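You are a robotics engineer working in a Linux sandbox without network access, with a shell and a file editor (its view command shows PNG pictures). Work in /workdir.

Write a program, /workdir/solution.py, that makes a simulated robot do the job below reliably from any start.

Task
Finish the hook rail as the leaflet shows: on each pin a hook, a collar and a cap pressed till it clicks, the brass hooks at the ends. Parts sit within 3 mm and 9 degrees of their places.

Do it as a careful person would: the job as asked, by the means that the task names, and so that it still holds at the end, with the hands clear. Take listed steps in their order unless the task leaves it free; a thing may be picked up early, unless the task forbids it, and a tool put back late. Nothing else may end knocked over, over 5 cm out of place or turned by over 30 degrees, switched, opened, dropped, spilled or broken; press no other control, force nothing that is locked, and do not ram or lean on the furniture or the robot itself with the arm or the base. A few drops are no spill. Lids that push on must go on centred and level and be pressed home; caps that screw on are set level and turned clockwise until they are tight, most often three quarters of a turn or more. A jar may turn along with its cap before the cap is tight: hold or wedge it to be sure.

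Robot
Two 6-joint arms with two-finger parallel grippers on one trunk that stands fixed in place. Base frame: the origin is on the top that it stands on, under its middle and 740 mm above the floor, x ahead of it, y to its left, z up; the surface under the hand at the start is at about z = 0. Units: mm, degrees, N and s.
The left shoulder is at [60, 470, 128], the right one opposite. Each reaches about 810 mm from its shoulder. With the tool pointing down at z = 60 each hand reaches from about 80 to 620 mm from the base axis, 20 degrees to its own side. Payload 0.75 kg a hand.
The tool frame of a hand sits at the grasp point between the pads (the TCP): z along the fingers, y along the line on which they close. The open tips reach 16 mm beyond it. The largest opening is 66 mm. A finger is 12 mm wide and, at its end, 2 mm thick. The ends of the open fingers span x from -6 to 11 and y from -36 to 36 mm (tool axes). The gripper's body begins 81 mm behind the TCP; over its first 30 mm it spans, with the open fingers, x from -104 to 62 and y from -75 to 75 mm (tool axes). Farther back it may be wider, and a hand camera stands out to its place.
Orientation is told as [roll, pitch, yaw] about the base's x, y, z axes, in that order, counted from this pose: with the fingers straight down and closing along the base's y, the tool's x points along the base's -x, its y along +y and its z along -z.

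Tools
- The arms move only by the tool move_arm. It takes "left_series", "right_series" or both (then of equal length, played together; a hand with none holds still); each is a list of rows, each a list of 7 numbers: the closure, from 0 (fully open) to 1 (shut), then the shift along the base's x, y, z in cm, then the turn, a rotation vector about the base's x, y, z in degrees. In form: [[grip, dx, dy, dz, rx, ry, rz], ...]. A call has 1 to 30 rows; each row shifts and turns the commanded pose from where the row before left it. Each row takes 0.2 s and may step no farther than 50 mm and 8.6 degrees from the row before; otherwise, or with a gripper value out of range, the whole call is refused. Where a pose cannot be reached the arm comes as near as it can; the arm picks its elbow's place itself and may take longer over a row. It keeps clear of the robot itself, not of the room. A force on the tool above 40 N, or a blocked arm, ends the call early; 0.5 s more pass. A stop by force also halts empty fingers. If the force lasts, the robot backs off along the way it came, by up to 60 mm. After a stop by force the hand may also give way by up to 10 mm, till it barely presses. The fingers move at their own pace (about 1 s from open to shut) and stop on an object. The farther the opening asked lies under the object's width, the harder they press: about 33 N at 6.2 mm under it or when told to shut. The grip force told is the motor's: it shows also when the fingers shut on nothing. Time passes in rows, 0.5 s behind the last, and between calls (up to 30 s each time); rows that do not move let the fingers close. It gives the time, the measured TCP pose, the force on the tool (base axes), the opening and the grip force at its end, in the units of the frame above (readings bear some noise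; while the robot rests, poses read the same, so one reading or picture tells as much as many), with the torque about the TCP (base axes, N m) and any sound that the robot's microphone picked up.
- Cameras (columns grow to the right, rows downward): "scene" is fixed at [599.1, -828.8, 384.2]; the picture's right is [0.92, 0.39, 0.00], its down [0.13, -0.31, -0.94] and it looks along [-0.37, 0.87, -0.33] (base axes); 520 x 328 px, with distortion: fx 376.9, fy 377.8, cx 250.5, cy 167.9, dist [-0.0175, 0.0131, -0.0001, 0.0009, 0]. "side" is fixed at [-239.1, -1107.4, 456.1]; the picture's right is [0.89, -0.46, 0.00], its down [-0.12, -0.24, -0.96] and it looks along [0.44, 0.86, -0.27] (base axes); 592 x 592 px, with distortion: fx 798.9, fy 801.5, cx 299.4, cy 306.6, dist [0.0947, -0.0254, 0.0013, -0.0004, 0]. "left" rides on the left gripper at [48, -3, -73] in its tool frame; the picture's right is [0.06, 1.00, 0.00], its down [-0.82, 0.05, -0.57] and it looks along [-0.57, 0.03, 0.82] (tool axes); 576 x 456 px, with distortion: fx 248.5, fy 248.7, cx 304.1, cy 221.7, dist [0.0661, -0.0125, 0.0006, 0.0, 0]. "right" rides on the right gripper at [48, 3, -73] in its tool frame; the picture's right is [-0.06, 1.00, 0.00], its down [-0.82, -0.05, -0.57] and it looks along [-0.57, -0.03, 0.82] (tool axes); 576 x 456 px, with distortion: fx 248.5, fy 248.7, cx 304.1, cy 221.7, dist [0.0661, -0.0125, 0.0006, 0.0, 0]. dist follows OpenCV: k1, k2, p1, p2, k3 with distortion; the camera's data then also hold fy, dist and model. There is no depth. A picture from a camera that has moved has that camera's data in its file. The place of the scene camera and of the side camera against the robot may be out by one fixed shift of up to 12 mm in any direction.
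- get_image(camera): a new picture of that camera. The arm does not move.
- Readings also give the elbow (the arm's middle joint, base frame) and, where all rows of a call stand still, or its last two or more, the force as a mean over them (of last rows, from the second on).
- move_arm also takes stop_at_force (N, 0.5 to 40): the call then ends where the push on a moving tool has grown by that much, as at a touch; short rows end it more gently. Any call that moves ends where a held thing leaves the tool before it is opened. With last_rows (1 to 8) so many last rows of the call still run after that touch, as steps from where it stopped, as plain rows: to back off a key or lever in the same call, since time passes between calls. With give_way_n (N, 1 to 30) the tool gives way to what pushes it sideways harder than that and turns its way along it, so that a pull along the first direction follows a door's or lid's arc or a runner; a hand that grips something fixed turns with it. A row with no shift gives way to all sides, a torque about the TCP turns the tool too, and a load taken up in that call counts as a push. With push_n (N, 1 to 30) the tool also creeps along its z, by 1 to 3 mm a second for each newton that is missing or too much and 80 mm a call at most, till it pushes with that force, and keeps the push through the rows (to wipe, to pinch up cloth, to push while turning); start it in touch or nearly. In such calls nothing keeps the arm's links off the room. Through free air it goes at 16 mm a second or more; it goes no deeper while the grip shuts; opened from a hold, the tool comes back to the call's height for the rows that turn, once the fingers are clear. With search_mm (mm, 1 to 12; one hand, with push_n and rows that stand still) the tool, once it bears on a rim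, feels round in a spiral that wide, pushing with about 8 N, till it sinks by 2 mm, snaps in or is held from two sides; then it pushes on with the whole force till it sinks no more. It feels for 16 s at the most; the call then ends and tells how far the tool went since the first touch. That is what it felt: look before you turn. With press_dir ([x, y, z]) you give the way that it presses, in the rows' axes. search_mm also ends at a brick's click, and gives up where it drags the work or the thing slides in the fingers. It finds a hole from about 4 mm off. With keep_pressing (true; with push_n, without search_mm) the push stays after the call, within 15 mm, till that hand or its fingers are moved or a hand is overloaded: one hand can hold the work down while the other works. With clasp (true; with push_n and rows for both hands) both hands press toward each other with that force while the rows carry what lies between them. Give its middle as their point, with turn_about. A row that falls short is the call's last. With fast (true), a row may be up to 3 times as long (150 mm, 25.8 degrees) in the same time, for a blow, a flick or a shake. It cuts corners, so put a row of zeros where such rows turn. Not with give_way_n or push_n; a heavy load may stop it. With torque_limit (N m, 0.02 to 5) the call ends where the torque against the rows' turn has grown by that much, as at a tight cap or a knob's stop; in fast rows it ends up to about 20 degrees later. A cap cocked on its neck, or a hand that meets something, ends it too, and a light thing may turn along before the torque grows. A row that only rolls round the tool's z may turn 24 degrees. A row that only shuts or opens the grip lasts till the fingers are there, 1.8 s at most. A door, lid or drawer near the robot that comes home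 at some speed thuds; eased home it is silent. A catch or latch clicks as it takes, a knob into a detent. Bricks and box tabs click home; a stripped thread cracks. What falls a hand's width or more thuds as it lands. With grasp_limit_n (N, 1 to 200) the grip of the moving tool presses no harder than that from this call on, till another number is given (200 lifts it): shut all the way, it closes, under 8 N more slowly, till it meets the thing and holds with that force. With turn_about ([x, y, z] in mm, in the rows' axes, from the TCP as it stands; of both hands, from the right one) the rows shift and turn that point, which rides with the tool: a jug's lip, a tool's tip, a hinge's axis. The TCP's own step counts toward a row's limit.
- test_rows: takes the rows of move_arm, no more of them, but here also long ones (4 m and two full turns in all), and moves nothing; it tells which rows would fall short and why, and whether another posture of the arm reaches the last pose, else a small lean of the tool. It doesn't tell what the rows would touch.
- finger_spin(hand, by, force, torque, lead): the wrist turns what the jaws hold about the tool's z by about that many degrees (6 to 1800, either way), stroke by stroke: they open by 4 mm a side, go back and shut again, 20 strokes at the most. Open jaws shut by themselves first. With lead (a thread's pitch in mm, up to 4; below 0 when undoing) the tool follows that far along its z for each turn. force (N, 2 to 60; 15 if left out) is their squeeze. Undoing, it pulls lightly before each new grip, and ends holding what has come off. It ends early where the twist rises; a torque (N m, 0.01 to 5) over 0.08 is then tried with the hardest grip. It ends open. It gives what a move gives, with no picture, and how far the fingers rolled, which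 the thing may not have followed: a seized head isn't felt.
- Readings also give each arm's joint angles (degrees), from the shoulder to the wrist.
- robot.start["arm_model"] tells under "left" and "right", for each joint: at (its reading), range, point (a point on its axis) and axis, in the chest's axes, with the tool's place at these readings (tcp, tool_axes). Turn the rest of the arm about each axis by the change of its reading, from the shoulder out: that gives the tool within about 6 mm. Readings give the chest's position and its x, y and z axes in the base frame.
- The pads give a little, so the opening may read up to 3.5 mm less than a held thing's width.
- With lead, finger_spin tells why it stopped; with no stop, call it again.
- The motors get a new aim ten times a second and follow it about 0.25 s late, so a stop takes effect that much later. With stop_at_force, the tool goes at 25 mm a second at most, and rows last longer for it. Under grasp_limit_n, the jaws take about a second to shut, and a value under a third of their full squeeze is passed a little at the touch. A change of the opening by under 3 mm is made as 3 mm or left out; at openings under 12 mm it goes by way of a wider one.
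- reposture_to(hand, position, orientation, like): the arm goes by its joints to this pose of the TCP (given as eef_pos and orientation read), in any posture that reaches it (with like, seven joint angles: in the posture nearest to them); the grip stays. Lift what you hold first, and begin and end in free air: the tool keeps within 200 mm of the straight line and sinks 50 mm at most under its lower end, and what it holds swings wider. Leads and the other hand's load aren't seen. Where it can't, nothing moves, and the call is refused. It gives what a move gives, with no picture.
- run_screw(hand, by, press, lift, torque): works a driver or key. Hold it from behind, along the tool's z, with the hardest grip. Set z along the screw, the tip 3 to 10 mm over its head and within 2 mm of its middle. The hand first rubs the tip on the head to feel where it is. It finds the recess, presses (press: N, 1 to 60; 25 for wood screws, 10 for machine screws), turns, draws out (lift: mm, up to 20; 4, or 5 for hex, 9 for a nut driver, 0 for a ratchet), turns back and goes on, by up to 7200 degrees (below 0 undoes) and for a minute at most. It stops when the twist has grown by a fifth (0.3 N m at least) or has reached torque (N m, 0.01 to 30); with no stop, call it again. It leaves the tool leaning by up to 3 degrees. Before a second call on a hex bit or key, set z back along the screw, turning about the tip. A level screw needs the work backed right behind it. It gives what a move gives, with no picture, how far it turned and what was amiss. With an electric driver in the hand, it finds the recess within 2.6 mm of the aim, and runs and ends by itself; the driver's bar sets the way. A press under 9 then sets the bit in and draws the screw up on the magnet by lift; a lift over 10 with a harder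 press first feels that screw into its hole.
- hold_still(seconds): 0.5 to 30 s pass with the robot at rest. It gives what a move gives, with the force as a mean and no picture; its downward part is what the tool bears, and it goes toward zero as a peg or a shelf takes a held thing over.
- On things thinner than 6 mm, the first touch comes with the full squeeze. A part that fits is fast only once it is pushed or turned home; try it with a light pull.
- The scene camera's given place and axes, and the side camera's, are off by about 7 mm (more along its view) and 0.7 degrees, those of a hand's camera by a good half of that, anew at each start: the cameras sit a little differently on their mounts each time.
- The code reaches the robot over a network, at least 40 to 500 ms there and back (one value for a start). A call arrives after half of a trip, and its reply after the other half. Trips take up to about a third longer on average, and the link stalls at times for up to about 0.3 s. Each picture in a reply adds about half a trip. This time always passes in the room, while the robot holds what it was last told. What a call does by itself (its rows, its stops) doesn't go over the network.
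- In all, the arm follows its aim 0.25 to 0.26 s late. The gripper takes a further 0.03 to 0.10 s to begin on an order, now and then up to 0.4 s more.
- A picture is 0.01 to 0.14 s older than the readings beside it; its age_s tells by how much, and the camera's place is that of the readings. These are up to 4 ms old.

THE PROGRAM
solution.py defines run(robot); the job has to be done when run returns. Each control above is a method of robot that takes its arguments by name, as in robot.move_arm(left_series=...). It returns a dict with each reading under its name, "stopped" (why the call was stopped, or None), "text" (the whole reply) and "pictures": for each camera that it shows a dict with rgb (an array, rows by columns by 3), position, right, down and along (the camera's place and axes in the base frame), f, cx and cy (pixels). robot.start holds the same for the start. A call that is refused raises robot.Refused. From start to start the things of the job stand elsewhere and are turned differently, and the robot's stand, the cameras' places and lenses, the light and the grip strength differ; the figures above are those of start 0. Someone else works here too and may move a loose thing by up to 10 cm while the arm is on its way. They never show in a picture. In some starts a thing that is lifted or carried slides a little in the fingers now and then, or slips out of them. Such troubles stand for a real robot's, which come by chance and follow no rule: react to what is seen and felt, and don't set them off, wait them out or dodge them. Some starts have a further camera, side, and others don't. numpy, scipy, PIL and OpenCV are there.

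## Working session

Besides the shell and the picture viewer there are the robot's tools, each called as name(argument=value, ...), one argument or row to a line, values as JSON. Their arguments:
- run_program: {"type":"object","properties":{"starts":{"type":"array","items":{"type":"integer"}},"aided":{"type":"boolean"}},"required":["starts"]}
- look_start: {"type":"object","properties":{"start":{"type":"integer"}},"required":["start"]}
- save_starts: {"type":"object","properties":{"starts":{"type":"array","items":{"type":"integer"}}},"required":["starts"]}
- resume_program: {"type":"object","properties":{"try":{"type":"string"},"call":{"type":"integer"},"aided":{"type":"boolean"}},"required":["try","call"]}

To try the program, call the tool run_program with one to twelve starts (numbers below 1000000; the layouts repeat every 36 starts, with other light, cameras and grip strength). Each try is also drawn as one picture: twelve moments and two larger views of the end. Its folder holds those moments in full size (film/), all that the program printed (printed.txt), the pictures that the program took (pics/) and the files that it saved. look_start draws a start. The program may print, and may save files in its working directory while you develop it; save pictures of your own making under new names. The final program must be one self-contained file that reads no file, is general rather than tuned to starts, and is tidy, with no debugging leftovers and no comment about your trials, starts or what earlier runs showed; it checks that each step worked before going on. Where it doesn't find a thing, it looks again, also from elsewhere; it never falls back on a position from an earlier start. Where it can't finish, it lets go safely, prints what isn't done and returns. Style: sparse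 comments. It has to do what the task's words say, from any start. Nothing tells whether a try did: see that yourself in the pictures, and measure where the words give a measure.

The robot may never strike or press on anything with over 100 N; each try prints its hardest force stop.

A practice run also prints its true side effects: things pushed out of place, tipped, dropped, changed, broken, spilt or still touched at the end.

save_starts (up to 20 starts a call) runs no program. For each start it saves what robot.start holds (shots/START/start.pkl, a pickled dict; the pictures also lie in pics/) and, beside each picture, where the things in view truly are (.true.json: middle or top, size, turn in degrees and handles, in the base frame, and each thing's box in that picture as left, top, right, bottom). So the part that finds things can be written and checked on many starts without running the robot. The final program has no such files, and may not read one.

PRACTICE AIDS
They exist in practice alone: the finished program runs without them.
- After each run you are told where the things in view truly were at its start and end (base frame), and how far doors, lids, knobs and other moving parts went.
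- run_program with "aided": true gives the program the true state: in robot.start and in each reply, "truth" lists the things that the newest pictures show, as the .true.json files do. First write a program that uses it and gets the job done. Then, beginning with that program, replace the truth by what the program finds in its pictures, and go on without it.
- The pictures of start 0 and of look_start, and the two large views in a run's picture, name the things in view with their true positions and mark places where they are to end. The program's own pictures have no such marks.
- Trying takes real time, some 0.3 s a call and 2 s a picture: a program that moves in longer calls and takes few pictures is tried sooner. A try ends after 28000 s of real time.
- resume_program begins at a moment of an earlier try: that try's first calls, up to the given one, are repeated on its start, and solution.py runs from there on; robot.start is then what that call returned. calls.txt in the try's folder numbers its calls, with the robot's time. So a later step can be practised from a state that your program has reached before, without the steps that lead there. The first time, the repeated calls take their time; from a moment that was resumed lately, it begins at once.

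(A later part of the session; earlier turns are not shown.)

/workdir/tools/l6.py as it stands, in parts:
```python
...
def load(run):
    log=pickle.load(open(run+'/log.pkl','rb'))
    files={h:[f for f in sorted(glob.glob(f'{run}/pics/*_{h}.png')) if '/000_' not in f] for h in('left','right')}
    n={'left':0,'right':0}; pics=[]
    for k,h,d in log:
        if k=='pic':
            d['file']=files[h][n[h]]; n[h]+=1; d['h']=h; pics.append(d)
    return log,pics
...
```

run_program(
  starts=[26,35,30,18,3,5,9,28,29,31,32,33],
  aided=true,
)

```text
start 26: the program ran to its end; ended at 1228 s after 546 calls; force stops 0; side effects: none; picture: runs/015_start26/film.png
truly, at the start (base frame, mm): tall brass hook middle [309.0, 410.0, 47.0], turned -90.0 degrees; metal collar middle [450.0, -227.0, 23.0], turned 42.0 degrees; short steel hook middle [404.0, 446.0, 38.0], turned 21.0 degrees; metal collar middle [465.0, -260.0, 23.0], turned -90.0 degrees; short steel hook middle [575.0, 426.0, 6.0], turned 18.0 degrees; metal collar middle [479.0, -355.0, 23.0], turned -133.0 degrees; short steel hook middle [430.0, 285.0, 38.0], turned 133.0 degrees; metal collar middle [421.0, -190.0, 23.0], turned -118.0 degrees; tall brass hook middle [309.0, 340.0, 47.0], turned -90.0 degrees; metal collar middle [410.0, -290.0, 23.0], turned -90.0 degrees; cream dome cap middle [334.0, -244.0, 26.0], turned -174.0 degrees; cream dome cap middle [373.0, -263.0, 26.0], turned -152.0 degrees; cream dome cap middle [387.0, -349.0, 26.0], turned 135.0 degrees; cream dome cap middle [280.0, -216.0, 26.0], turned 159.0 degrees; cream dome cap middle [299.0, -329.0, 26.0], turned 161.0 degrees; pinned red rail middle [365.0, 60.0, 36.0], turned -90.0 degrees
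truly, at the end (base frame, mm): tall brass hook middle [362.0, -100.0, 64.0], turned -90.0 degrees; short steel hook middle [361.0, 60.0, 55.0], turned -90.0 degrees; metal collar middle [377.0, 140.0, 42.0], turned -37.0 degrees; short steel hook middle [362.0, -20.0, 55.0], turned -90.0 degrees; metal collar middle [378.0, 221.0, 42.0], turned 160.0 degrees; short steel hook middle [361.0, 141.0, 55.0], turned -90.0 degrees; metal collar middle [377.0, -100.0, 42.0], turned -116.0 degrees; tall brass hook middle [361.0, 221.0, 64.0], turned -90.0 degrees; metal collar middle [377.0, 60.0, 42.0], turned -154.0 degrees; cream dome cap middle [377.0, -101.0, 55.0], turned -16.0 degrees; cream dome cap middle [377.0, 60.0, 55.0], turned 110.0 degrees; cream dome cap middle [378.0, 221.0, 55.0], turned 34.0 degrees; cream dome cap middle [377.0, -20.0, 55.0], turned 159.0 degrees; cream dome cap middle [378.0, 141.0, 55.0], turned 61.0 degrees; green cloth middle [342.0, -562.0, 19.0], its own corners [[440.0, -643.0, 1.0], [351.0, -503.0, 4.0], [385.0, -471.0, 18.0], [210.0, -664.0, 1.0]], 31% lying open; pinned red rail middle [364.0, 60.0, 36.0], turned -90.0 degrees
The hook rail is finished.

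start 35: the program ran to its end; ended at 1268 s after 568 calls; force stops 0; side effects: none; picture: runs/015_start35/film.png
truly, at the start (base frame, mm): tall brass hook middle [309.0, 410.0, 47.0], turned -90.0 degrees; metal collar middle [504.0, -218.0, 23.0], turned 35.0 degrees; short steel hook middle [383.0, 526.0, 6.0], turned -53.0 degrees; metal collar middle [508.0, -272.0, 23.0], turned 99.0 degrees; short steel hook middle [508.0, 356.0, 38.0], turned -9.0 degrees; metal collar middle [521.0, -349.0, 7.0], turned 81.0 degrees; short steel hook middle [420.0, 328.0, 38.0], turned 141.0 degrees; metal collar middle [436.0, -247.0, 23.0], turned 6.0 degrees; tall brass hook middle [309.0, 340.0, 47.0], turned -90.0 degrees; metal collar middle [448.0, -359.0, 23.0], turned 176.0 degrees; cream dome cap middle [379.0, -233.0, 26.0], turned 74.0 degrees; cream dome cap middle [388.0, -278.0, 26.0], turned 89.0 degrees; cream dome cap middle [416.0, -307.0, 26.0], turned -12.0 degrees; cream dome cap middle [264.0, -199.0, 26.0], turned -60.0 degrees; cream dome cap middle [288.0, -367.0, 26.0], turned 32.0 degrees; pinned red rail middle [365.0, 60.0, 36.0], turned -90.0 degrees
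truly, at the end (base frame, mm): tall brass hook middle [361.0, -101.0, 64.0], turned -90.0 degrees; metal collar middle [377.0, -22.0, 42.0], turned -174.0 degrees; short steel hook middle [361.0, -21.0, 55.0], turned -90.0 degrees; metal collar middle [377.0, 59.0, 42.0], turned 19.0 degrees; short steel hook middle [362.0, 59.0, 55.0], turned -90.0 degrees; metal collar middle [378.0, 220.0, 42.0], turned -145.0 degrees; short steel hook middle [363.0, 139.0, 55.0], turned -89.0 degrees; metal collar middle [377.0, -102.0, 42.0], turned 16.0 degrees; tall brass hook middle [362.0, 220.0, 64.0], turned -90.0 degrees; metal collar middle [378.0, 139.0, 42.0], turned 74.0 degrees; cream dome cap middle [378.0, -102.0, 55.0], turned -116.0 degrees; cream dome cap middle [378.0, 59.0, 55.0], turned -27.0 degrees; cream dome cap middle [378.0, 140.0, 55.0], turned -111.0 degrees; cream dome cap middle [378.0, -21.0, 55.0], turned -57.0 degrees; cream dome cap middle [378.0, 220.0, 55.0], turned -69.0 degrees; green cloth middle [342.0, -562.0, 19.0], its own corners [[440.0, -643.0, 1.0], [351.0, -503.0, 4.0], [385.0, -471.0, 18.0], [210.0, -664.0, 1.0]], 31% lying open
The hook rail is finished.

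start 30: the program ran to its end; ended at 1557 s after 589 calls; force stops 0; side effects: none; picture: runs/015_start30/film.png
truly, at the start (base frame, mm): tall brass hook middle [309.0, 410.0, 47.0], turned -90.0 degrees; metal collar middle [496.0, -202.0, 23.0], turned -90.0 degrees; short steel hook middle [361.0, 545.0, 6.0], turned 107.0 degrees; metal collar middle [510.0, -248.0, 23.0], turned -77.0 degrees; short steel hook middle [408.0, 366.0, 38.0], turned 70.0 degrees; metal collar middle [475.0, -354.0, 23.0], turned 19.0 degrees; short steel hook middle [534.0, 291.0, 20.0], turned -154.0 degrees; metal collar middle [388.0, -243.0, 23.0], turned 138.0 degrees; tall brass hook middle [309.0, 340.0, 47.0], turned -90.0 degrees; metal collar middle [432.0, -346.0, 23.0], turned 160.0 degrees; cream dome cap middle [342.0, -179.0, 26.0], turned -61.0 degrees; cream dome cap middle [371.0, -281.0, 26.0], turned -161.0 degrees; cream dome cap middle [328.0, -423.0, 7.0], turned 134.0 degrees; cream dome cap middle [278.0, -194.0, 26.0], turned -43.0 degrees; cream dome cap middle [298.0, -292.0, 26.0], turned 77.0 degrees; pinned red rail middle [365.0, 60.0, 36.0], turned -90.0 degrees
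truly, at the end (base frame, mm): tall brass hook middle [362.0, -101.0, 64.0], turned -90.0 degrees; metal collar middle [378.0, -22.0, 42.0], turned -66.0 degrees; short steel hook middle [363.0, -21.0, 55.0], turned -91.0 degrees; metal collar middle [378.0, 59.0, 42.0], turned 171.0 degrees; short steel hook middle [362.0, 60.0, 55.0], turned -90.0 degrees; metal collar middle [378.0, 221.0, 42.0], turned -85.0 degrees; short steel hook middle [363.0, 139.0, 55.0], turned -90.0 degrees; metal collar middle [378.0, -102.0, 42.0], turned 150.0 degrees; tall brass hook middle [362.0, 221.0, 64.0], turned -90.0 degrees; metal collar middle [378.0, 140.0, 42.0], turned 79.0 degrees; cream dome cap middle [378.0, -102.0, 55.0], turned 72.0 degrees; cream dome cap middle [378.0, 59.0, 55.0], turned 109.0 degrees; cream dome cap middle [378.0, 220.0, 55.0], turned 20.0 degrees; cream dome cap middle [378.0, -21.0, 55.0], turned 35.0 degrees; cream dome cap middle [378.0, 140.0, 55.0], turned -29.0 degrees; green cloth middle [342.0, -562.0, 19.0], its own corners [[440.0, -643.0, 1.0], [351.0, -503.0, 4.0], [388.0, -462.0, 7.0], [210.0, -664.0, 1.0]], 31% lying open
The hook rail is finished.

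start 18: the program ran to its end; ended at 1565 s after 650 calls; force stops 0; side effects: none; picture: runs/015_start18/film.png
truly, at the start (base frame, mm): tall brass hook middle [309.0, 410.0, 47.0], turned -90.0 degrees; metal collar middle [500.0, -235.0, 23.0], turned 88.0 degrees; short steel hook middle [437.0, 537.0, 6.0], turned 139.0 degrees; metal collar middle [503.0, -293.0, 23.0], turned -10.0 degrees; short steel hook middle [486.0, 390.0, 38.0], turned 43.0 degrees; metal collar middle [526.0, -374.0, 7.0], turned 96.0 degrees; short steel hook middle [541.0, 315.0, 20.0], turned -91.0 degrees; metal collar middle [420.0, -207.0, 23.0], turned -123.0 degrees; tall brass hook middle [309.0, 340.0, 47.0], turned -90.0 degrees; metal collar middle [410.0, -362.0, 23.0], turned 19.0 degrees; cream dome cap middle [330.0, -215.0, 26.0], turned 75.0 degrees; cream dome cap middle [336.0, -301.0, 26.0], turned 15.0 degrees; cream dome cap middle [361.0, -428.0, 7.0], turned 14.0 degrees; cream dome cap middle [296.0, -185.0, 26.0], turned 54.0 degrees; cream dome cap middle [299.0, -361.0, 26.0], turned -93.0 degrees; pinned red rail middle [365.0, 60.0, 36.0], turned -90.0 degrees
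truly, at the end (base frame, mm): tall brass hook middle [363.0, 221.0, 64.0], turned -90.0 degrees; metal collar middle [379.0, -20.0, 42.0], turned 104.0 degrees; short steel hook middle [364.0, -21.0, 55.0], turned -90.0 degrees; metal collar middle [378.0, 60.0, 42.0], turned -101.0 degrees; short steel hook middle [363.0, 60.0, 55.0], turned -91.0 degrees; metal collar middle [379.0, 221.0, 42.0], turned -25.0 degrees; short steel hook middle [362.0, 140.0, 55.0], turned -91.0 degrees; metal collar middle [379.0, -101.0, 42.0], turned -114.0 degrees; tall brass hook middle [362.0, -101.0, 64.0], turned -90.0 degrees; metal collar middle [379.0, 140.0, 42.0], turned -67.0 degrees; cream dome cap middle [379.0, -21.0, 55.0], turned 72.0 degrees; cream dome cap middle [379.0, 60.0, 55.0], turned -91.0 degrees; cream dome cap middle [379.0, 221.0, 55.0], turned -70.0 degrees; cream dome cap middle [379.0, -101.0, 55.0], turned -169.0 degrees; cream dome cap middle [379.0, 140.0, 55.0], turned 179.0 degrees; green cloth middle [342.0, -561.0, 19.0], its own corners [[441.0, -643.0, 1.0], [351.0, -503.0, 4.0], [375.0, -390.0, 3.0], [211.0, -664.0, 1.0]], 33% lying open
The hook rail is finished.

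start 3: the program ran to its end; ended at 1457 s after 624 calls; force stops 0; side effects: none; picture: runs/015_start3/film.png
truly, at the start (base frame, mm): tall brass hook middle [309.0, 410.0, 47.0], turned -90.0 degrees; metal collar middle [535.0, -224.0, 5.0], turned 105.0 degrees; short steel hook middle [401.0, 495.0, 38.0], turned 14.0 degrees; metal collar middle [465.0, -260.0, 23.0], turned -90.0 degrees; short steel hook middle [532.0, 450.0, 12.0], turned -172.0 degrees; metal collar middle [524.0, -272.0, 7.0], turned 80.0 degrees; short steel hook middle [483.0, 284.0, 38.0], turned -177.0 degrees; metal collar middle [425.0, -186.0, 23.0], turned -91.0 degrees; tall brass hook middle [309.0, 340.0, 47.0], turned -90.0 degrees; metal collar middle [388.0, -286.0, 23.0], turned -177.0 degrees; cream dome cap middle [369.0, -227.0, 26.0], turned -148.0 degrees; cream dome cap middle [325.0, -257.0, 26.0], turned 33.0 degrees; cream dome cap middle [307.0, -330.0, 26.0], turned -82.0 degrees; cream dome cap middle [279.0, -116.0, 26.0], turned -47.0 degrees; cream dome cap middle [280.0, -290.0, 26.0], turned -90.0 degrees; pinned red rail middle [365.0, 60.0, 36.0], turned -90.0 degrees
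truly, at the end (base frame, mm): tall brass hook middle [363.0, -100.0, 64.0], turned -90.0 degrees; metal collar middle [378.0, 61.0, 42.0], turned 21.0 degrees; short steel hook middle [363.0, -19.0, 55.0], turned -91.0 degrees; metal collar middle [378.0, -20.0, 42.0], turned -83.0 degrees; short steel hook middle [362.0, 61.0, 55.0], turned -91.0 degrees; metal collar middle [379.0, 141.0, 42.0], turned -79.0 degrees; short steel hook middle [363.0, 141.0, 55.0], turned -90.0 degrees; metal collar middle [378.0, -100.0, 42.0], turned -80.0 degrees; tall brass hook middle [362.0, 222.0, 64.0], turned -90.0 degrees; metal collar middle [378.0, 222.0, 42.0], turned -143.0 degrees; cream dome cap middle [378.0, -20.0, 55.0], turned -136.0 degrees; cream dome cap middle [378.0, 61.0, 55.0], turned -82.0 degrees; cream dome cap middle [379.0, 222.0, 55.0], turned -178.0 degrees; cream dome cap middle [378.0, -100.0, 55.0], turned 85.0 degrees; cream dome cap middle [379.0, 141.0, 55.0], turned 152.0 degrees; green cloth middle [342.0, -562.0, 19.0], its own corners [[440.0, -643.0, 1.0], [351.0, -503.0, 4.0], [385.0, -471.0, 18.0], [210.0, -664.0, 1.0]], 31% lying open
The hook rail is finished.

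start 5: the program ran to its end; ended at 1244 s after 561 calls; force stops 0; side effects: none; picture: runs/015_start5/film.png
truly, at the start (base frame, mm): tall brass hook middle [309.0, 360.0, 47.0], turned -90.0 degrees; metal collar middle [534.0, -256.0, 5.0], turned -141.0 degrees; short steel hook middle [489.0, 412.0, 38.0], turned -24.0 degrees; metal collar middle [439.0, -316.0, 23.0], turned 111.0 degrees; short steel hook middle [482.0, 347.0, 38.0], turned -113.0 degrees; metal collar middle [465.0, -370.0, 23.0], turned -90.0 degrees; short steel hook middle [535.0, 285.0, 28.0], turned -91.0 degrees; metal collar middle [410.0, -235.0, 23.0], turned -11.0 degrees; tall brass hook middle [309.0, 290.0, 47.0], turned -90.0 degrees; metal collar middle [419.0, -411.0, 23.0], turned -17.0 degrees; cream dome cap middle [372.0, -258.0, 26.0], turned 169.0 degrees; cream dome cap middle [301.0, -279.0, 26.0], turned 76.0 degrees; cream dome cap middle [383.0, -344.0, 26.0], turned 28.0 degrees; cream dome cap middle [272.0, -202.0, 26.0], turned -2.0 degrees; cream dome cap middle [282.0, -372.0, 26.0], turned -143.0 degrees; pinned red rail middle [365.0, 10.0, 36.0], turned -90.0 degrees
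truly, at the end (base frame, mm): tall brass hook middle [362.0, -151.0, 64.0], turned -90.0 degrees; metal collar middle [377.0, -69.0, 42.0], turned 47.0 degrees; short steel hook middle [361.0, -70.0, 55.0], turned -90.0 degrees; metal collar middle [377.0, 11.0, 42.0], turned -5.0 degrees; short steel hook middle [361.0, 91.0, 55.0], turned -90.0 degrees; metal collar middle [377.0, 91.0, 42.0], turned 174.0 degrees; short steel hook middle [361.0, 11.0, 55.0], turned -90.0 degrees; metal collar middle [377.0, -150.0, 42.0], turned 0.0 degrees; tall brass hook middle [361.0, 172.0, 64.0], turned -90.0 degrees; metal collar middle [377.0, 172.0, 42.0], turned -103.0 degrees; cream dome cap middle [378.0, -150.0, 55.0], turned -21.0 degrees; cream dome cap middle [377.0, 11.0, 55.0], turned -37.0 degrees; cream dome cap middle [377.0, 91.0, 55.0], turned -65.0 degrees; cream dome cap middle [378.0, -70.0, 55.0], turned -7.0 degrees; cream dome cap middle [377.0, 172.0, 55.0], turned 128.0 degrees; green cloth middle [343.0, -612.0, 19.0], its own corners [[441.0, -693.0, 1.0], [351.0, -553.0, 4.0], [385.0, -521.0, 18.0], [211.0, -714.0, 1.0]], 31% lying open
The hook rail is finished.

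start 9: the program ran to its end; ended at 1453 s after 649 calls; force stops 0; side effects: none; picture: runs/015_start9/film.png
truly, at the start (base frame, mm): tall brass hook middle [309.0, 460.0, 47.0], turned -90.0 degrees; metal collar middle [495.0, -175.0, 23.0], turned -163.0 degrees; short steel hook middle [499.0, 475.0, 38.0], turned -106.0 degrees; metal collar middle [483.0, -215.0, 23.0], turned -74.0 degrees; short steel hook middle [395.0, 433.0, 38.0], turned 54.0 degrees; metal collar middle [521.0, -339.0, 7.0], turned -87.0 degrees; short steel hook middle [452.0, 340.0, 38.0], turned 166.0 degrees; metal collar middle [401.0, -206.0, 23.0], turned -87.0 degrees; tall brass hook middle [309.0, 390.0, 47.0], turned -90.0 degrees; metal collar middle [450.0, -321.0, 23.0], turned -35.0 degrees; cream dome cap middle [384.0, -149.0, 26.0], turned -135.0 degrees; cream dome cap middle [334.0, -237.0, 26.0], turned -52.0 degrees; cream dome cap middle [335.0, -363.0, 8.0], turned -35.0 degrees; cream dome cap middle [279.0, -214.0, 26.0], turned -179.0 degrees; cream dome cap middle [280.0, -387.0, 8.0], turned 179.0 degrees; pinned red rail middle [365.0, 110.0, 36.0], turned -90.0 degrees
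truly, at the end (base frame, mm): tall brass hook middle [362.0, -52.0, 64.0], turned -90.0 degrees; metal collar middle [379.0, 29.0, 42.0], turned 87.0 degrees; short steel hook middle [362.0, 29.0, 55.0], turned -90.0 degrees; metal collar middle [378.0, 109.0, 42.0], turned 174.0 degrees; short steel hook middle [363.0, 109.0, 55.0], turned -89.0 degrees; metal collar middle [377.0, 270.0, 42.0], turned 116.0 degrees; short steel hook middle [362.0, 189.0, 55.0], turned -90.0 degrees; metal collar middle [379.0, -52.0, 42.0], turned 81.0 degrees; tall brass hook middle [362.0, 270.0, 64.0], turned -89.0 degrees; metal collar middle [378.0, 189.0, 42.0], turned -111.0 degrees; cream dome cap middle [379.0, -52.0, 55.0], turned 42.0 degrees; cream dome cap middle [378.0, 109.0, 55.0], turned -161.0 degrees; cream dome cap middle [377.0, 270.0, 55.0], turned 123.0 degrees; cream dome cap middle [378.0, 29.0, 55.0], turned 59.0 degrees; cream dome cap middle [378.0, 190.0, 55.0], turned 87.0 degrees; green cloth middle [342.0, -512.0, 19.0], its own corners [[440.0, -593.0, 1.0], [351.0, -453.0, 4.0], [383.0, -409.0, 11.0], [210.0, -614.0, 1.0]], 31% lying open
The hook rail is finished.

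start 28: the program ran to its end; ended at 1308 s after 579 calls; force stops 0; side effects: none; picture: runs/015_start28/film.png
truly, at the start (base frame, mm): tall brass hook middle [309.0, 310.0, 47.0], turned -90.0 degrees; metal collar middle [456.0, -283.0, 23.0], turned 66.0 degrees; short steel hook middle [406.0, 359.0, 38.0], turned 8.0 degrees; metal collar middle [523.0, -343.0, 5.0], turned -18.0 degrees; short steel hook middle [406.0, 252.0, 38.0], turned 109.0 degrees; metal collar middle [444.0, -434.0, 23.0], turned -178.0 degrees; short steel hook middle [444.0, 209.0, 38.0], turned -127.0 degrees; metal collar middle [381.0, -267.0, 23.0], turned 104.0 degrees; tall brass hook middle [309.0, 240.0, 47.0], turned -90.0 degrees; metal collar middle [385.0, -409.0, 23.0], turned -169.0 degrees; cream dome cap middle [300.0, -271.0, 26.0], turned 110.0 degrees; cream dome cap middle [318.0, -402.0, 26.0], turned 9.0 degrees; cream dome cap middle [356.0, -456.0, 26.0], turned 159.0 degrees; cream dome cap middle [281.0, -356.0, 26.0], turned 166.0 degrees; cream dome cap middle [280.0, -390.0, 26.0], turned -90.0 degrees; pinned red rail middle [365.0, -40.0, 36.0], turned -90.0 degrees
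truly, at the end (base frame, mm): tall brass hook middle [361.0, -202.0, 64.0], turned -90.0 degrees; metal collar middle [379.0, 120.0, 42.0], turned -57.0 degrees; short steel hook middle [362.0, -121.0, 55.0], turned -90.0 degrees; metal collar middle [378.0, -121.0, 42.0], turned 143.0 degrees; short steel hook middle [362.0, -41.0, 55.0], turned -90.0 degrees; metal collar middle [378.0, 39.0, 42.0], turned 91.0 degrees; short steel hook middle [362.0, 40.0, 55.0], turned -90.0 degrees; metal collar middle [378.0, -201.0, 42.0], turned -178.0 degrees; tall brass hook middle [362.0, 120.0, 64.0], turned -90.0 degrees; cream dome cap middle [378.0, -202.0, 55.0], turned -81.0 degrees; cream dome cap middle [379.0, 40.0, 55.0], turned -67.0 degrees; cream dome cap middle [379.0, 120.0, 55.0], turned 81.0 degrees; cream dome cap middle [378.0, -121.0, 55.0], turned -142.0 degrees; cream dome cap middle [378.0, -41.0, 55.0], turned -71.0 degrees; green cloth middle [342.0, -662.0, 19.0], its own corners [[440.0, -743.0, 1.0], [351.0, -603.0, 4.0], [385.0, -571.0, 18.0], [210.0, -764.0, 1.0]], 31% lying open; pinned red rail middle [365.0, -41.0, 36.0], turned -90.0 degrees
The hook rail is finished.

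start 29: the program ran to its end; ended at 1340 s after 529 calls; force stops 0; side effects: none; picture: runs/015_start29/film.png
truly, at the start (base frame, mm): tall brass hook middle [309.0, 310.0, 47.0], turned -90.0 degrees; metal collar middle [461.0, -268.0, 23.0], turned 22.0 degrees; short steel hook middle [495.0, 394.0, 38.0], turned -24.0 degrees; metal collar middle [497.0, -362.0, 23.0], turned -155.0 degrees; short steel hook middle [490.0, 302.0, 38.0], turned -12.0 degrees; metal collar middle [475.0, -402.0, 23.0], turned -118.0 degrees; short steel hook middle [423.0, 182.0, 38.0], turned -143.0 degrees; metal collar middle [417.0, -263.0, 23.0], turned 105.0 degrees; tall brass hook middle [309.0, 240.0, 47.0], turned -90.0 degrees; metal collar middle [404.0, -359.0, 23.0], turned -77.0 degrees; cream dome cap middle [331.0, -322.0, 26.0], turned -87.0 degrees; cream dome cap middle [335.0, -360.0, 26.0], turned -90.0 degrees; cream dome cap middle [326.0, -390.0, 26.0], turned -72.0 degrees; cream dome cap middle [263.0, -228.0, 26.0], turned -165.0 degrees; cream dome cap middle [288.0, -372.0, 26.0], turned 39.0 degrees; pinned red rail middle [365.0, -40.0, 36.0], turned -90.0 degrees
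truly, at the end (base frame, mm): tall brass hook middle [361.0, -202.0, 64.0], turned -90.0 degrees; metal collar middle [377.0, -121.0, 42.0], turned 49.0 degrees; short steel hook middle [362.0, -121.0, 55.0], turned -90.0 degrees; metal collar middle [377.0, 40.0, 42.0], turned 96.0 degrees; short steel hook middle [361.0, -41.0, 55.0], turned -89.0 degrees; metal collar middle [377.0, 120.0, 42.0], turned 141.0 degrees; short steel hook middle [361.0, 40.0, 55.0], turned -90.0 degrees; metal collar middle [377.0, -201.0, 42.0], turned 125.0 degrees; tall brass hook middle [362.0, 120.0, 64.0], turned -89.0 degrees; metal collar middle [377.0, -41.0, 42.0], turned -85.0 degrees; cream dome cap middle [377.0, -121.0, 55.0], turned -40.0 degrees; cream dome cap middle [377.0, -41.0, 55.0], turned 3.0 degrees; cream dome cap middle [377.0, 120.0, 55.0], turned -165.0 degrees; cream dome cap middle [377.0, -202.0, 55.0], turned -28.0 degrees; cream dome cap middle [377.0, 40.0, 55.0], turned -55.0 degrees; green cloth middle [342.0, -662.0, 19.0], its own corners [[440.0, -743.0, 1.0], [351.0, -603.0, 4.0], [385.0, -571.0, 18.0], [210.0, -764.0, 1.0]], 31% lying open
The hook rail is finished.

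start 31: the program ran to its end; ended at 1461 s after 595 calls; force stops 0; side effects: none; picture: runs/015_start31/film.png
truly, at the start (base frame, mm): tall brass hook middle [309.0, 410.0, 47.0], turned -90.0 degrees; metal collar middle [457.0, -229.0, 23.0], turned -21.0 degrees; short steel hook middle [393.0, 425.0, 38.0], turned 22.0 degrees; metal collar middle [478.0, -291.0, 23.0], turned 88.0 degrees; short steel hook middle [479.0, 390.0, 38.0], turned -85.0 degrees; metal collar middle [491.0, -337.0, 23.0], turned 150.0 degrees; short steel hook middle [463.0, 281.0, 38.0], turned 82.0 degrees; metal collar middle [383.0, -240.0, 23.0], turned -10.0 degrees; tall brass hook middle [309.0, 340.0, 47.0], turned -90.0 degrees; metal collar middle [434.0, -267.0, 23.0], turned -28.0 degrees; cream dome cap middle [316.0, -172.0, 26.0], turned 141.0 degrees; cream dome cap middle [317.0, -270.0, 26.0], turned 112.0 degrees; cream dome cap middle [304.0, -388.0, 8.0], turned 14.0 degrees; cream dome cap middle [219.0, -199.0, 26.0], turned -55.0 degrees; cream dome cap middle [280.0, -290.0, 26.0], turned -90.0 degrees; pinned red rail middle [365.0, 60.0, 36.0], turned -90.0 degrees
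truly, at the end (base frame, mm): tall brass hook middle [361.0, -100.0, 64.0], turned -91.0 degrees; metal collar middle [378.0, -20.0, 42.0], turned 10.0 degrees; short steel hook middle [362.0, -19.0, 55.0], turned -91.0 degrees; metal collar middle [378.0, 142.0, 42.0], turned -39.0 degrees; short steel hook middle [363.0, 61.0, 55.0], turned -91.0 degrees; metal collar middle [378.0, 222.0, 42.0], turned 70.0 degrees; short steel hook middle [363.0, 142.0, 55.0], turned -90.0 degrees; metal collar middle [378.0, -100.0, 42.0], turned -5.0 degrees; tall brass hook middle [362.0, 222.0, 64.0], turned -90.0 degrees; metal collar middle [378.0, 61.0, 42.0], turned -156.0 degrees; cream dome cap middle [378.0, -100.0, 55.0], turned -81.0 degrees; cream dome cap middle [378.0, 61.0, 55.0], turned 10.0 degrees; cream dome cap middle [379.0, 222.0, 55.0], turned -65.0 degrees; cream dome cap middle [378.0, -20.0, 55.0], turned 82.0 degrees; cream dome cap middle [379.0, 141.0, 55.0], turned 172.0 degrees; green cloth middle [342.0, -562.0, 19.0], its own corners [[440.0, -643.0, 1.0], [351.0, -503.0, 4.0], [385.0, -471.0, 18.0], [210.0, -664.0, 1.0]], 31% lying open
The hook rail is finished.

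start 32: the program ran to its end; ended at 1208 s after 550 calls; force stops 0; side effects: none; picture: runs/015_start32/film.png
truly, at the start (base frame, mm): tall brass hook middle [309.0, 410.0, 47.0], turned -90.0 degrees; metal collar middle [482.0, -188.0, 23.0], turned -123.0 degrees; short steel hook middle [395.0, 410.0, 38.0], turned -83.0 degrees; metal collar middle [504.0, -262.0, 23.0], turned 125.0 degrees; short steel hook middle [501.0, 343.0, 38.0], turned 160.0 degrees; metal collar middle [523.0, -326.0, 7.0], turned -84.0 degrees; short steel hook middle [467.0, 293.0, 38.0], turned -70.0 degrees; metal collar middle [428.0, -288.0, 23.0], turned 71.0 degrees; tall brass hook middle [309.0, 340.0, 47.0], turned -90.0 degrees; metal collar middle [431.0, -340.0, 23.0], turned 48.0 degrees; cream dome cap middle [384.0, -167.0, 26.0], turned -72.0 degrees; cream dome cap middle [336.0, -293.0, 26.0], turned -87.0 degrees; cream dome cap middle [366.0, -363.0, 26.0], turned -106.0 degrees; cream dome cap middle [276.0, -271.0, 26.0], turned -26.0 degrees; cream dome cap middle [290.0, -318.0, 26.0], turned -147.0 degrees; pinned red rail middle [365.0, 60.0, 36.0], turned -90.0 degrees
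truly, at the end (base frame, mm): tall brass hook middle [363.0, -102.0, 64.0], turned -90.0 degrees; metal collar middle [379.0, -102.0, 42.0], turned -91.0 degrees; short steel hook middle [364.0, -21.0, 55.0], turned -90.0 degrees; metal collar middle [379.0, -21.0, 42.0], turned 159.0 degrees; short steel hook middle [361.0, 60.0, 55.0], turned -90.0 degrees; metal collar middle [377.0, 221.0, 42.0], turned 69.0 degrees; short steel hook middle [361.0, 141.0, 55.0], turned -90.0 degrees; metal collar middle [378.0, 60.0, 42.0], turned -38.0 degrees; tall brass hook middle [362.0, 220.0, 64.0], turned -89.0 degrees; metal collar middle [377.0, 141.0, 42.0], turned -50.0 degrees; cream dome cap middle [379.0, -101.0, 55.0], turned 9.0 degrees; cream dome cap middle [378.0, 60.0, 55.0], turned 169.0 degrees; cream dome cap middle [377.0, 221.0, 55.0], turned 167.0 degrees; cream dome cap middle [379.0, -21.0, 55.0], turned -25.0 degrees; cream dome cap middle [377.0, 140.0, 55.0], turned 121.0 degrees; green cloth middle [342.0, -562.0, 19.0], its own corners [[440.0, -643.0, 1.0], [351.0, -503.0, 4.0], [385.0, -471.0, 18.0], [210.0, -664.0, 1.0]], 31% lying open
The hook rail is finished.

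start 33: the program ran to its end; ended at 1192 s after 545 calls; force stops 0; side effects: none; picture: runs/015_start33/film.png
truly, at the start (base frame, mm): tall brass hook middle [309.0, 310.0, 47.0], turned -90.0 degrees; metal collar middle [498.0, -279.0, 23.0], turned -74.0 degrees; short steel hook middle [400.0, 375.0, 38.0], turned -89.0 degrees; metal collar middle [520.0, -361.0, 7.0], turned -96.0 degrees; short steel hook middle [442.0, 313.0, 38.0], turned -61.0 degrees; metal collar middle [455.0, -390.0, 23.0], turned -81.0 degrees; short steel hook middle [498.0, 255.0, 38.0], turned -92.0 degrees; metal collar middle [407.0, -270.0, 23.0], turned 132.0 degrees; tall brass hook middle [309.0, 240.0, 47.0], turned -90.0 degrees; metal collar middle [422.0, -414.0, 23.0], turned -159.0 degrees; cream dome cap middle [347.0, -272.0, 26.0], turned -165.0 degrees; cream dome cap middle [321.0, -356.0, 26.0], turned 178.0 degrees; cream dome cap middle [307.0, -424.0, 26.0], turned -13.0 degrees; cream dome cap middle [290.0, -373.0, 26.0], turned -48.0 degrees; cream dome cap middle [265.0, -474.0, 26.0], turned -119.0 degrees; pinned red rail middle [365.0, -40.0, 36.0], turned -90.0 degrees
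truly, at the end (base frame, mm): tall brass hook middle [361.0, -201.0, 64.0], turned -90.0 degrees; metal collar middle [378.0, -121.0, 42.0], turned 5.0 degrees; short steel hook middle [361.0, -121.0, 55.0], turned -90.0 degrees; metal collar middle [378.0, -40.0, 42.0], turned 68.0 degrees; short steel hook middle [362.0, -40.0, 55.0], turned -90.0 degrees; metal collar middle [378.0, 40.0, 42.0], turned -159.0 degrees; short steel hook middle [362.0, 40.0, 55.0], turned -91.0 degrees; metal collar middle [377.0, -202.0, 42.0], turned 156.0 degrees; tall brass hook middle [363.0, 120.0, 64.0], turned -90.0 degrees; metal collar middle [379.0, 120.0, 42.0], turned 110.0 degrees; cream dome cap middle [377.0, -201.0, 55.0], turned -35.0 degrees; cream dome cap middle [378.0, -121.0, 55.0], turned -169.0 degrees; cream dome cap middle [378.0, 40.0, 55.0], turned -97.0 degrees; cream dome cap middle [378.0, -40.0, 55.0], turned -33.0 degrees; cream dome cap middle [379.0, 121.0, 55.0], turned 172.0 degrees; green cloth middle [342.0, -662.0, 19.0], its own corners [[440.0, -743.0, 1.0], [351.0, -603.0, 4.0], [385.0, -571.0, 18.0], [210.0, -764.0, 1.0]], 31% lying open
The hook rail is finished.
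```

```bash
cd /workdir; for d in runs/015_start*; do echo "== $d $(tail -1 $d/trace.txt)"; grep -E "TROUBLE|!!" $d/trace.txt | grep -v "snaps\|click" | cut -c1-200; done; grep -h "shut" runs/015_start*/trace.txt | awk '$NF>40'; grep -h '!!' runs/015_start*/trace.txt | cut -d' ' -f5- | sort | uniq -c
```

```text
== runs/015_start18 1564 c650 p133 END cpu 316.70
539 c215 p55 !! None stopped in row 15 (left hand): the held thing left the tool; the commanded pose is now the measured one
539 c215 p55 TROUBLE stopped in row 15 (left hand): the held thing left the tool; the commanded pose is now the measured one
655 c251 p64 !! None stopped in row 5 (right hand): the held thing left the tool; the commanded pose is now the measured one
655 c251 p64 TROUBLE stopped in row 5 (right hand): the held thing left the tool; the commanded pose is now the measured one
1188 c485 p106 !! snap None
1239 c512 p110 !! snap None
1335 c556 p117 !! snap None
1427 c601 p124 !! snap None
1552 c644 p132 !! snap None
== runs/015_start26 1227 c546 p111 END cpu 179.33
360 c149 p41 TROUBLE the part did not go down its pin
639 c268 p64 TROUBLE the part is not where it was
897 c389 p85 !! snap None
944 c415 p89 !! snap None
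1036 c457 p96 !! snap None
1125 c498 p103 !! snap None
1214 c540 p110 !! snap None
== runs/015_start28 1307 c579 p120 END cpu 195.54
603 c259 p61 TROUBLE the part is not where it was
1015 c440 p97 !! snap None
1058 c463 p101 !! snap None
1099 c484 p105 !! snap None
1197 c529 p112 !! snap None
1294 c573 p119 !! snap None
== runs/015_start29 1339 c529 p107 END cpu 162.46
1031 c401 p84 !! snap None
1077 c422 p88 !! snap None
1124 c442 p92 !! snap None
1225 c483 p99 !! snap None
1324 c523 p106 !! snap None
== runs/015_start3 1457 c624 p118 END cpu 217.63
878 c367 p77 TROUBLE the part is not where it was
1103 c461 p92 !! snap None
1150 c485 p96 !! snap None
1243 c527 p103 !! snap None
1337 c570 p110 !! snap None
1443 c618 p117 !! snap None
== runs/015_start30 1556 c589 p118 END cpu 242.71
1121 c430 p90 !! snap None
1193 c456 p95 !! snap None
1294 c496 p102 !! snap None
1394 c537 p109 !! snap None
1542 c583 p117 !! snap None
== runs/015_start31 1460 c595 p117 END cpu 215.01
998 c418 p84 !! snap None
1143 c463 p95 !! snap None
1234 c500 p102 !! snap None
1334 c544 p109 !! snap None
1446 c589 p116 !! snap None
== runs/015_start32 1208 c550 p108 END cpu 172.05
891 c400 p82 !! snap None
931 c422 p86 !! snap None
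1016 c462 p93 !! snap None
1100 c501 p100 !! snap None
1195 c544 p107 !! snap None
== runs/015_start33 1192 c545 p110 END cpu 172.02
924 c414 p87 !! snap None
960 c434 p91 !! snap None
998 c455 p95 !! snap None
1091 c497 p102 !! snap None
1179 c539 p109 !! snap None
== runs/015_start35 1267 c568 p117 END cpu 226.73
365 c160 p44 TROUBLE there is no room to grasp a steel hook
953 c409 p91 !! snap None
989 c431 p95 !! snap None
1072 c470 p102 !! snap None
1162 c515 p109 !! snap None
1255 c562 p116 !! snap None
== runs/015_start5 1243 c561 p115 END cpu 177.75
930 c410 p89 !! snap None
966 c430 p93 !! snap None
1054 c471 p100 !! snap None
1142 c513 p107 !! snap None
1231 c555 p114 !! snap None
== runs/015_start9 1453 c649 p127 END cpu 249.10
839 c375 p77 TROUBLE the part is not where it was
960 c430 p90 !! snap None
1052 c476 p97 !! snap None
1141 c521 p104 !! snap None
1257 c560 p112 TROUBLE the fingers did not get down to the part
1340 c596 p118 !! snap None
1440 c643 p126 !! snap None
532 c213 p55 shut [-0.13 0.62 0.22] 42.70 43.00
589 c231 p60 shut [0.44 -0.22 0.91] 43.00 43.00
653 c250 p64 shut [0.17 -0.26 -0.22] 43.00 43.00
703 c265 p68 shut [-0.67 -0.14 0.47] 42.70 43.00
428 c174 p46 shut [0.95 0.39 0.47] 42.50 43.00
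399 c158 p41 shut [-0.47 -0.06 -1.1] 42.90 43.00
460 c177 p45 shut [-0.46 0.45 -0.55] 42.70 43.00
420 c148 p41 shut [-0.52 0.14 0.02] 42.80 43.00
594 c211 p53 shut [-0.38 -0.17 -0.44] 42.80 43.00
478 c189 p51 shut [-0.02 0.36 0.12] 42.90 43.00
      1 None stopped in row 15 (left hand): the held thing left the tool; the commanded pose is now the measured one
      1 None stopped in row 5 (right hand): the held thing left the tool; the commanded pose is now the measured one
     60 snap None
```

View /workdir/runs/015_start28/film.png

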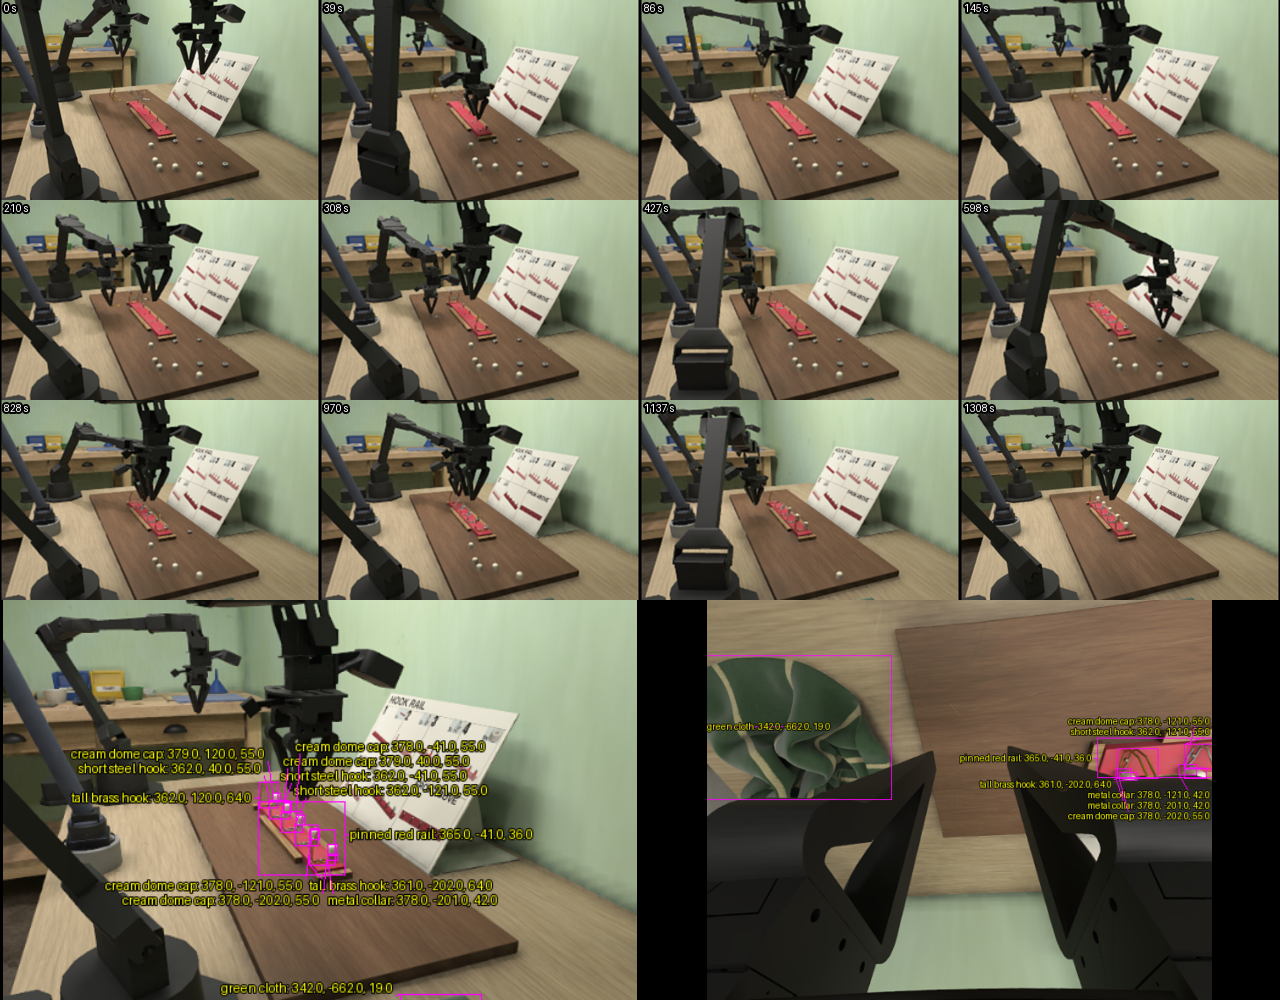

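```bash
cd /workdir; export OMP_NUM_THREADS=1; python - <<'E'
import pickle,numpy as np
st,LOG=pickle.load(open('runs/015_start28/log.pkl','rb'))
last=None
for k,(kind,a,r) in enumerate(LOG):
    for t in r.get('truth') or []:
        if 'collar' in t['name'] and abs(t['centre'][1]+41)<5 and abs(t['centre'][0]-378)<6: last=(k,r.get('time_s'),t['centre'])
print(last,len(LOG))
E
awk '$1>=480 && $1<=790' runs/015_start18/trace.txt | cut -c1-190; echo; awk '$1>=335 && $1<=400' runs/015_start26/trace.txt | cut -c1-190; echo;  awk '$1>=330 && $1<=480' runs/015_start35/trace.txt | cut -c1-190;  echo;  awk '$1>=1230 && $1<=1300' runs/015_start9/trace.txt | cut -c1-190
```

```text
(578, 1307.9, [378.0, -40.0, 42.0]) 579
481 c200 p51 seated True [0.15 -0.37 1.4]
486 c204 p52   pin 2 steel hook 0.88 [0.01 -0.69 -0.10 0.05 0.21 -0.77]
486 c204 p52   pin 2 steel hook 0.88 [0.01 -0.69 -0.10 0.05 0.21 -0.77]
486 c204 p52   pin 3 steel hook 0.63 [-0.94 -0.10 0.58 -0.04 0.18 -0.79]
486 c204 p52 sight 4 [365.5 59.6 0.37]
486 c204 p52 ===== steel hook 1
493 c206 p53 inspect left 1 <steel 0.60 437,533,5 t91 |1,-4,0 t90>
500 c208 p54 inspect left 2 <steel 0.55 439,533,6 t90 |2,-3,1 t90>
500 c208 p54 grasp False <w43 o59 pt[6.0 0.0 12.0] lean50 c1.6>
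525 c210 p55 hover <steel 0.57 439,535,8 t90 |3,-2,3 t90> [0.63 0.68 0.82] [0.79 1.3 2.6 -0.00 0.01 -0.00]
532 c213 p55 shut [-0.13 0.62 0.22] 42.70 43.00
539 c215 p55 !! None stopped in row 15 (left hand): the held thing left the tool; the commanded pose is now the measured one
539 c215 p55 TROUBLE stopped in row 15 (left hand): the held thing left the tool; the commanded pose is now the measured one
554 c222 p58 inspect left 1 <steel 0.72 221,485,23 t90 |4,-1,0 t90>
559 c224 p59 inspect left 2 <steel 0.66 220,486,23 t91 |3,0,0 t90>
559 c224 p59 grasp False <w43 o59 pt[3.2 0.0 12.0] lean5 c0.7>
580 c226 p60 hover <steel 0.68 221,485,23 t90 |4,0,-1 t90> [0.79 0.70 0.79] [0.40 -0.50 -0.53 0.00 0.00 0.01]
589 c231 p60 shut [0.44 -0.22 0.91] 43.00 43.00
597 c234 p61 weigh 0.91 1.03 [-0.86 -0.28 0.97 1.1 0.30 0.16]
602 c236 p61 put [-0.83 0.52 -0.50] <steel 1.00 253,8,23 t90>
617 c242 p62 inspect right 1 <steel 0.73 254,8,24 t87 |-1,-2,0 t90>
624 c244 p63 inspect right 2 <steel 0.66 254,7,23 t89 |-1,-3,0 t90>
624 c244 p63 grasp False <w43 o59 pt[3.2 0.0 12.0] lean1 c0.7>
646 c246 p64 hover <steel 0.67 254,8,23 t89 |-2,-3,-1 t90> [0.76 0.71 0.78] [-0.34 0.72 -0.55 0.00 -0.00 -0.01]
653 c250 p64 shut [0.17 -0.26 -0.22] 43.00 43.00
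655 c251 p64 !! None stopped in row 5 (right hand): the held thing left the tool; the commanded pose is now the measured one
655 c251 p64 TROUBLE stopped in row 5 (right hand): the held thing left the tool; the commanded pose is now the measured one
666 c256 p66 inspect right 1 <steel 0.53 267,-10,24 t88 |1,-3,0 t90>
674 c258 p67 inspect right 2 <steel 0.66 267,-10,23 t90 |1,-2,0 t90>
674 c258 p67 grasp False <w43 o59 pt[0.50 0.0 13.5] lean35 c2.0>
694 c260 p68 hover <steel 0.64 267,-10,24 t90 |0,-2,0 t90> [0.51 0.91 0.73] [-0.18 0.25 0.23 0.01 0.01 0.00]
703 c265 p68 shut [-0.67 -0.14 0.47] 42.70 43.00
712 c268 p69 weigh 0.55 0.67 [-0.68 0.56 -1.1 -0.01 2.2 0.55]
717 c270 p69 put [-0.24 0.35 -0.16] <steel 1.00 257,9,42 t8>
727 c275 p70 inspect right 1 <steel 0.81 256,7,37 t0 |1,-1,-1 t0>
727 c275 p70 grasp True <w11 o36 pt[3.2 0.0 13.0] lean0 c0.0>
733 c277 p71 hover <steel 0.83 257,6,36 t0 |2,-1,-1 t0> [0.80 0.89] [0.78 -0.50 -0.09 -0.01 0.00 0.00]
741 c282 p71 shut [0.02 0.89 0.74] 9.80 10.70
746 c285 p72 weigh 0.95 1.07 [0.34 0.54 1.4 -0.08 -3.4 0.90]
746 c285 p72   pin 0 brass hook 0.94 [0.12 -0.38 0.24 -0.82 0.26 -0.06]
746 c285 p72   pin 2 steel hook 0.65 [0.75 -0.49 0.99 0.16 -0.14 -0.97]
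746 c285 p72 sight 2 [365.9 59.7 0.28]
756 c291 p72 over [0.29 0.37 25.8]
761 c293 p72 entered True [0.02 -1.0 15.1]
765 c295 p72 seated True [1.7 0.07 2.6]
771 c299 p73   pin 1 steel hook 0.79 [1.3 0.20 0.01 -0.24 0.04 -0.20]
771 c299 p73   pin 0 brass hook 0.87 [-0.49 -0.22 -0.14 -0.85 0.13 -0.12]
771 c299 p73   pin 1 steel hook 0.79 [1.3 0.20 0.01 -0.24 0.04 -0.20]
771 c299 p73   pin 2 steel hook 0.70 [0.14 -0.20 0.78 0.01 0.07 -0.95]
771 c299 p73 sight 3 [366.1 59.9 0.13]
771 c299 p73 ===== collar 0
775 c301 p74 inspect right 1 <colla 0.81 422,-205,22 t0 |3,2,0 t0>
775 c301 p74 grasp True <w15 o36 pt[3.2 0.0 13.0] lean0 c0.1>
781 c303 p75 hover <colla 0.79 423,-205,22 t1 |3,1,0 t0> [0.96 0.96] [0.53 -0.41 0.07 0.00 0.02 0.17]
788 c307 p75 shut [0.39 0.32 0.35] 13.00 15.00

335 c139 p40 shut [0.27 -0.15 0.63] 9.80 10.70
343 c142 p41 weigh 0.95 1.07 [-0.71 0.15 2.1 -0.10 -5.5 0.18]
343 c142 p41   pin 3 steel hook 0.64 [-0.76 0.76 0.98 -0.02 -0.03 -0.39]
343 c142 p41 sight 3 [360.9 61.8 0.14]
347 c144 p41 over [-0.06 -0.08 23.4]
349 c145 p41 entered True [-0.21 0.46 17.7]
360 c149 p41 seated False [0.03 0.38 3.6]
360 c149 p41 TROUBLE the part did not go down its pin
364 c152 p42 weigh 0.91 1.03 [0.13 0.07 -1.3 0.01 2.5 0.14]
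364 c152 p42   pin 3 steel hook 0.68 [-0.71 1.4 0.93 -0.12 0.03 -0.63]
364 c152 p42 sight 3 [361.1 63.2 0.04]
368 c154 p42 over [-0.27 0.29 23.6]
370 c155 p42 entered True [-0.48 0.33 18.2]
374 c157 p42 seated True [-0.42 -0.08 3.3]
379 c161 p43   pin 2 steel hook 0.87 [-0.37 -0.14 0.38 -0.19 -0.29 -0.16]
379 c161 p43   pin 2 steel hook 0.87 [-0.37 -0.14 0.38 -0.19 -0.29 -0.16]
379 c161 p43   pin 3 steel hook 0.68 [-1.0 0.52 1.0 -0.18 -0.09 -0.44]
379 c161 p43 sight 4 [360.9 63.1 0.09]
379 c161 p43 ===== steel hook 1
384 c163 p44 inspect left 1 <steel 0.56 562,420,5 t90 |-13,-5,-1 t90>
392 c165 p45 inspect left 2 <steel 0.58 562,421,5 t91 |-12,-5,0 t90>
392 c165 p45 grasp False <w43 o59 pt[0.50 0.0 12.0] lean35 c1.5>

331 c144 p40 shut [-0.38 0.11 -0.15] 10.30 10.70
337 c147 p41 weigh 0.85 0.97 [0.35 0.15 -1.3 -0.83 1.8 0.30]
337 c147 p41   pin 3 steel hook 0.66 [1.2 -0.59 0.87 -0.19 -0.18 0.16]
337 c147 p41 sight 3 [364.5 58.7 -0.08]
341 c149 p41 over [0.11 -0.03 22.5]
342 c150 p41 entered True [-0.33 0.94 14.8]
346 c152 p41 seated True [0.71 -0.33 1.7]
351 c156 p42   pin 2 steel hook 0.85 [0.16 -0.30 0.28 -0.07 -0.15 0.40]
351 c156 p42   pin 2 steel hook 0.85 [0.16 -0.30 0.28 -0.07 -0.15 0.40]
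351 c156 p42   pin 3 steel hook 0.64 [0.83 -0.20 0.85 0.03 -0.03 0.39]
351 c156 p42 sight 4 [364.6 58.9 -0.12]
351 c156 p42 ===== steel hook 1
357 c158 p43 inspect left 1 <steel 0.56 387,518,5 t91 |5,-7,0 t90>
365 c160 p44 inspect left 2 <steel 0.53 388,519,6 t90 |6,-6,1 t90>
365 c160 p44 TROUBLE there is no room to grasp a steel hook
385 c163 p45 inspect left 1 <steel 0.21 395,525,19 t0 |12,0,13 t90>
392 c165 p46 inspect left 2 <steel 0.52 388,519,5 t90 |6,-6,0 t90>
392 c165 p46 grasp False <w2 o18 pt[3.2 0.0 13.5] lean0 c0.8>
412 c167 p47 hover <steel 0.55 388,519,6 t90 |6,-6,1 t90> [0.66 0.53 0.68] [-0.20 -0.03 0.69 0.00 -0.00 -0.00]
419 c171 p47 shut [-0.39 -0.14 0.48] 1.10 2.20
427 c174 p48 weigh 0.82 0.94 [1.2 -0.56 -0.71 0.17 1.5 2.4]
432 c176 p48 put [1.0 -0.02 0.63] <steel 1.00 253,7,24 t89>
446 c182 p49 inspect right 1 <steel 0.71 254,8,23 t89 |-2,-3,0 t90>
453 c184 p50 inspect right 2 <steel 0.69 254,8,24 t86 |-2,-3,0 t90>
453 c184 p50 grasp False <w43 o59 pt[0.50 0.0 13.5] lean20 c1.6>
473 c186 p51 hover <steel 0.70 253,8,22 t85 |-2,-2,-1 t90> [0.79 0.82 0.76] [-0.19 0.15 -1.7 0.02 0.01 0.01]
478 c189 p51 shut [-0.02 0.36 0.12] 42.90 43.00

1235 c550 p111 inspect left 2 <cap 0.90 260,-32,25 t89 |1,0,1 t88>
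1235 c550 p111 grasp False <w15 o31 pt[3.2 0.0 12.0] lean10 c0.1>
1245 c552 p112 hover <cap 0.89 260,-33,25 t88 |2,0,1 t88> [0.97 0.95 0.96] [0.14 -0.28 0.11 -0.01 -0.00 -0.00]
1257 c560 p112 TROUBLE the fingers did not get down to the part
1267 c564 p113 inspect right 1 <cap 0.86 281,-386,8 t0 |1,0,0 t0>
1267 c564 p113 grasp True <w15 o36 pt[3.2 0.0 13.0] lean0 c0.1>
1275 c566 p114 hover <cap 0.69 281,-386,8 t0 |1,0,0 t0> [0.93 0.71] [0.09 0.19 0.37 -0.00 0.00 -0.00]
1280 c569 p114 shut [0.14 0.11 -0.78] 13.80 15.00
1287 c572 p115 weigh 0.81 1.06 [0.40 -0.03 0.04 -0.25 0.38 -0.02]
1294 c575 p115 put [0.92 1.3 2.7] <cap 1.00 259,35,28 t0>
```

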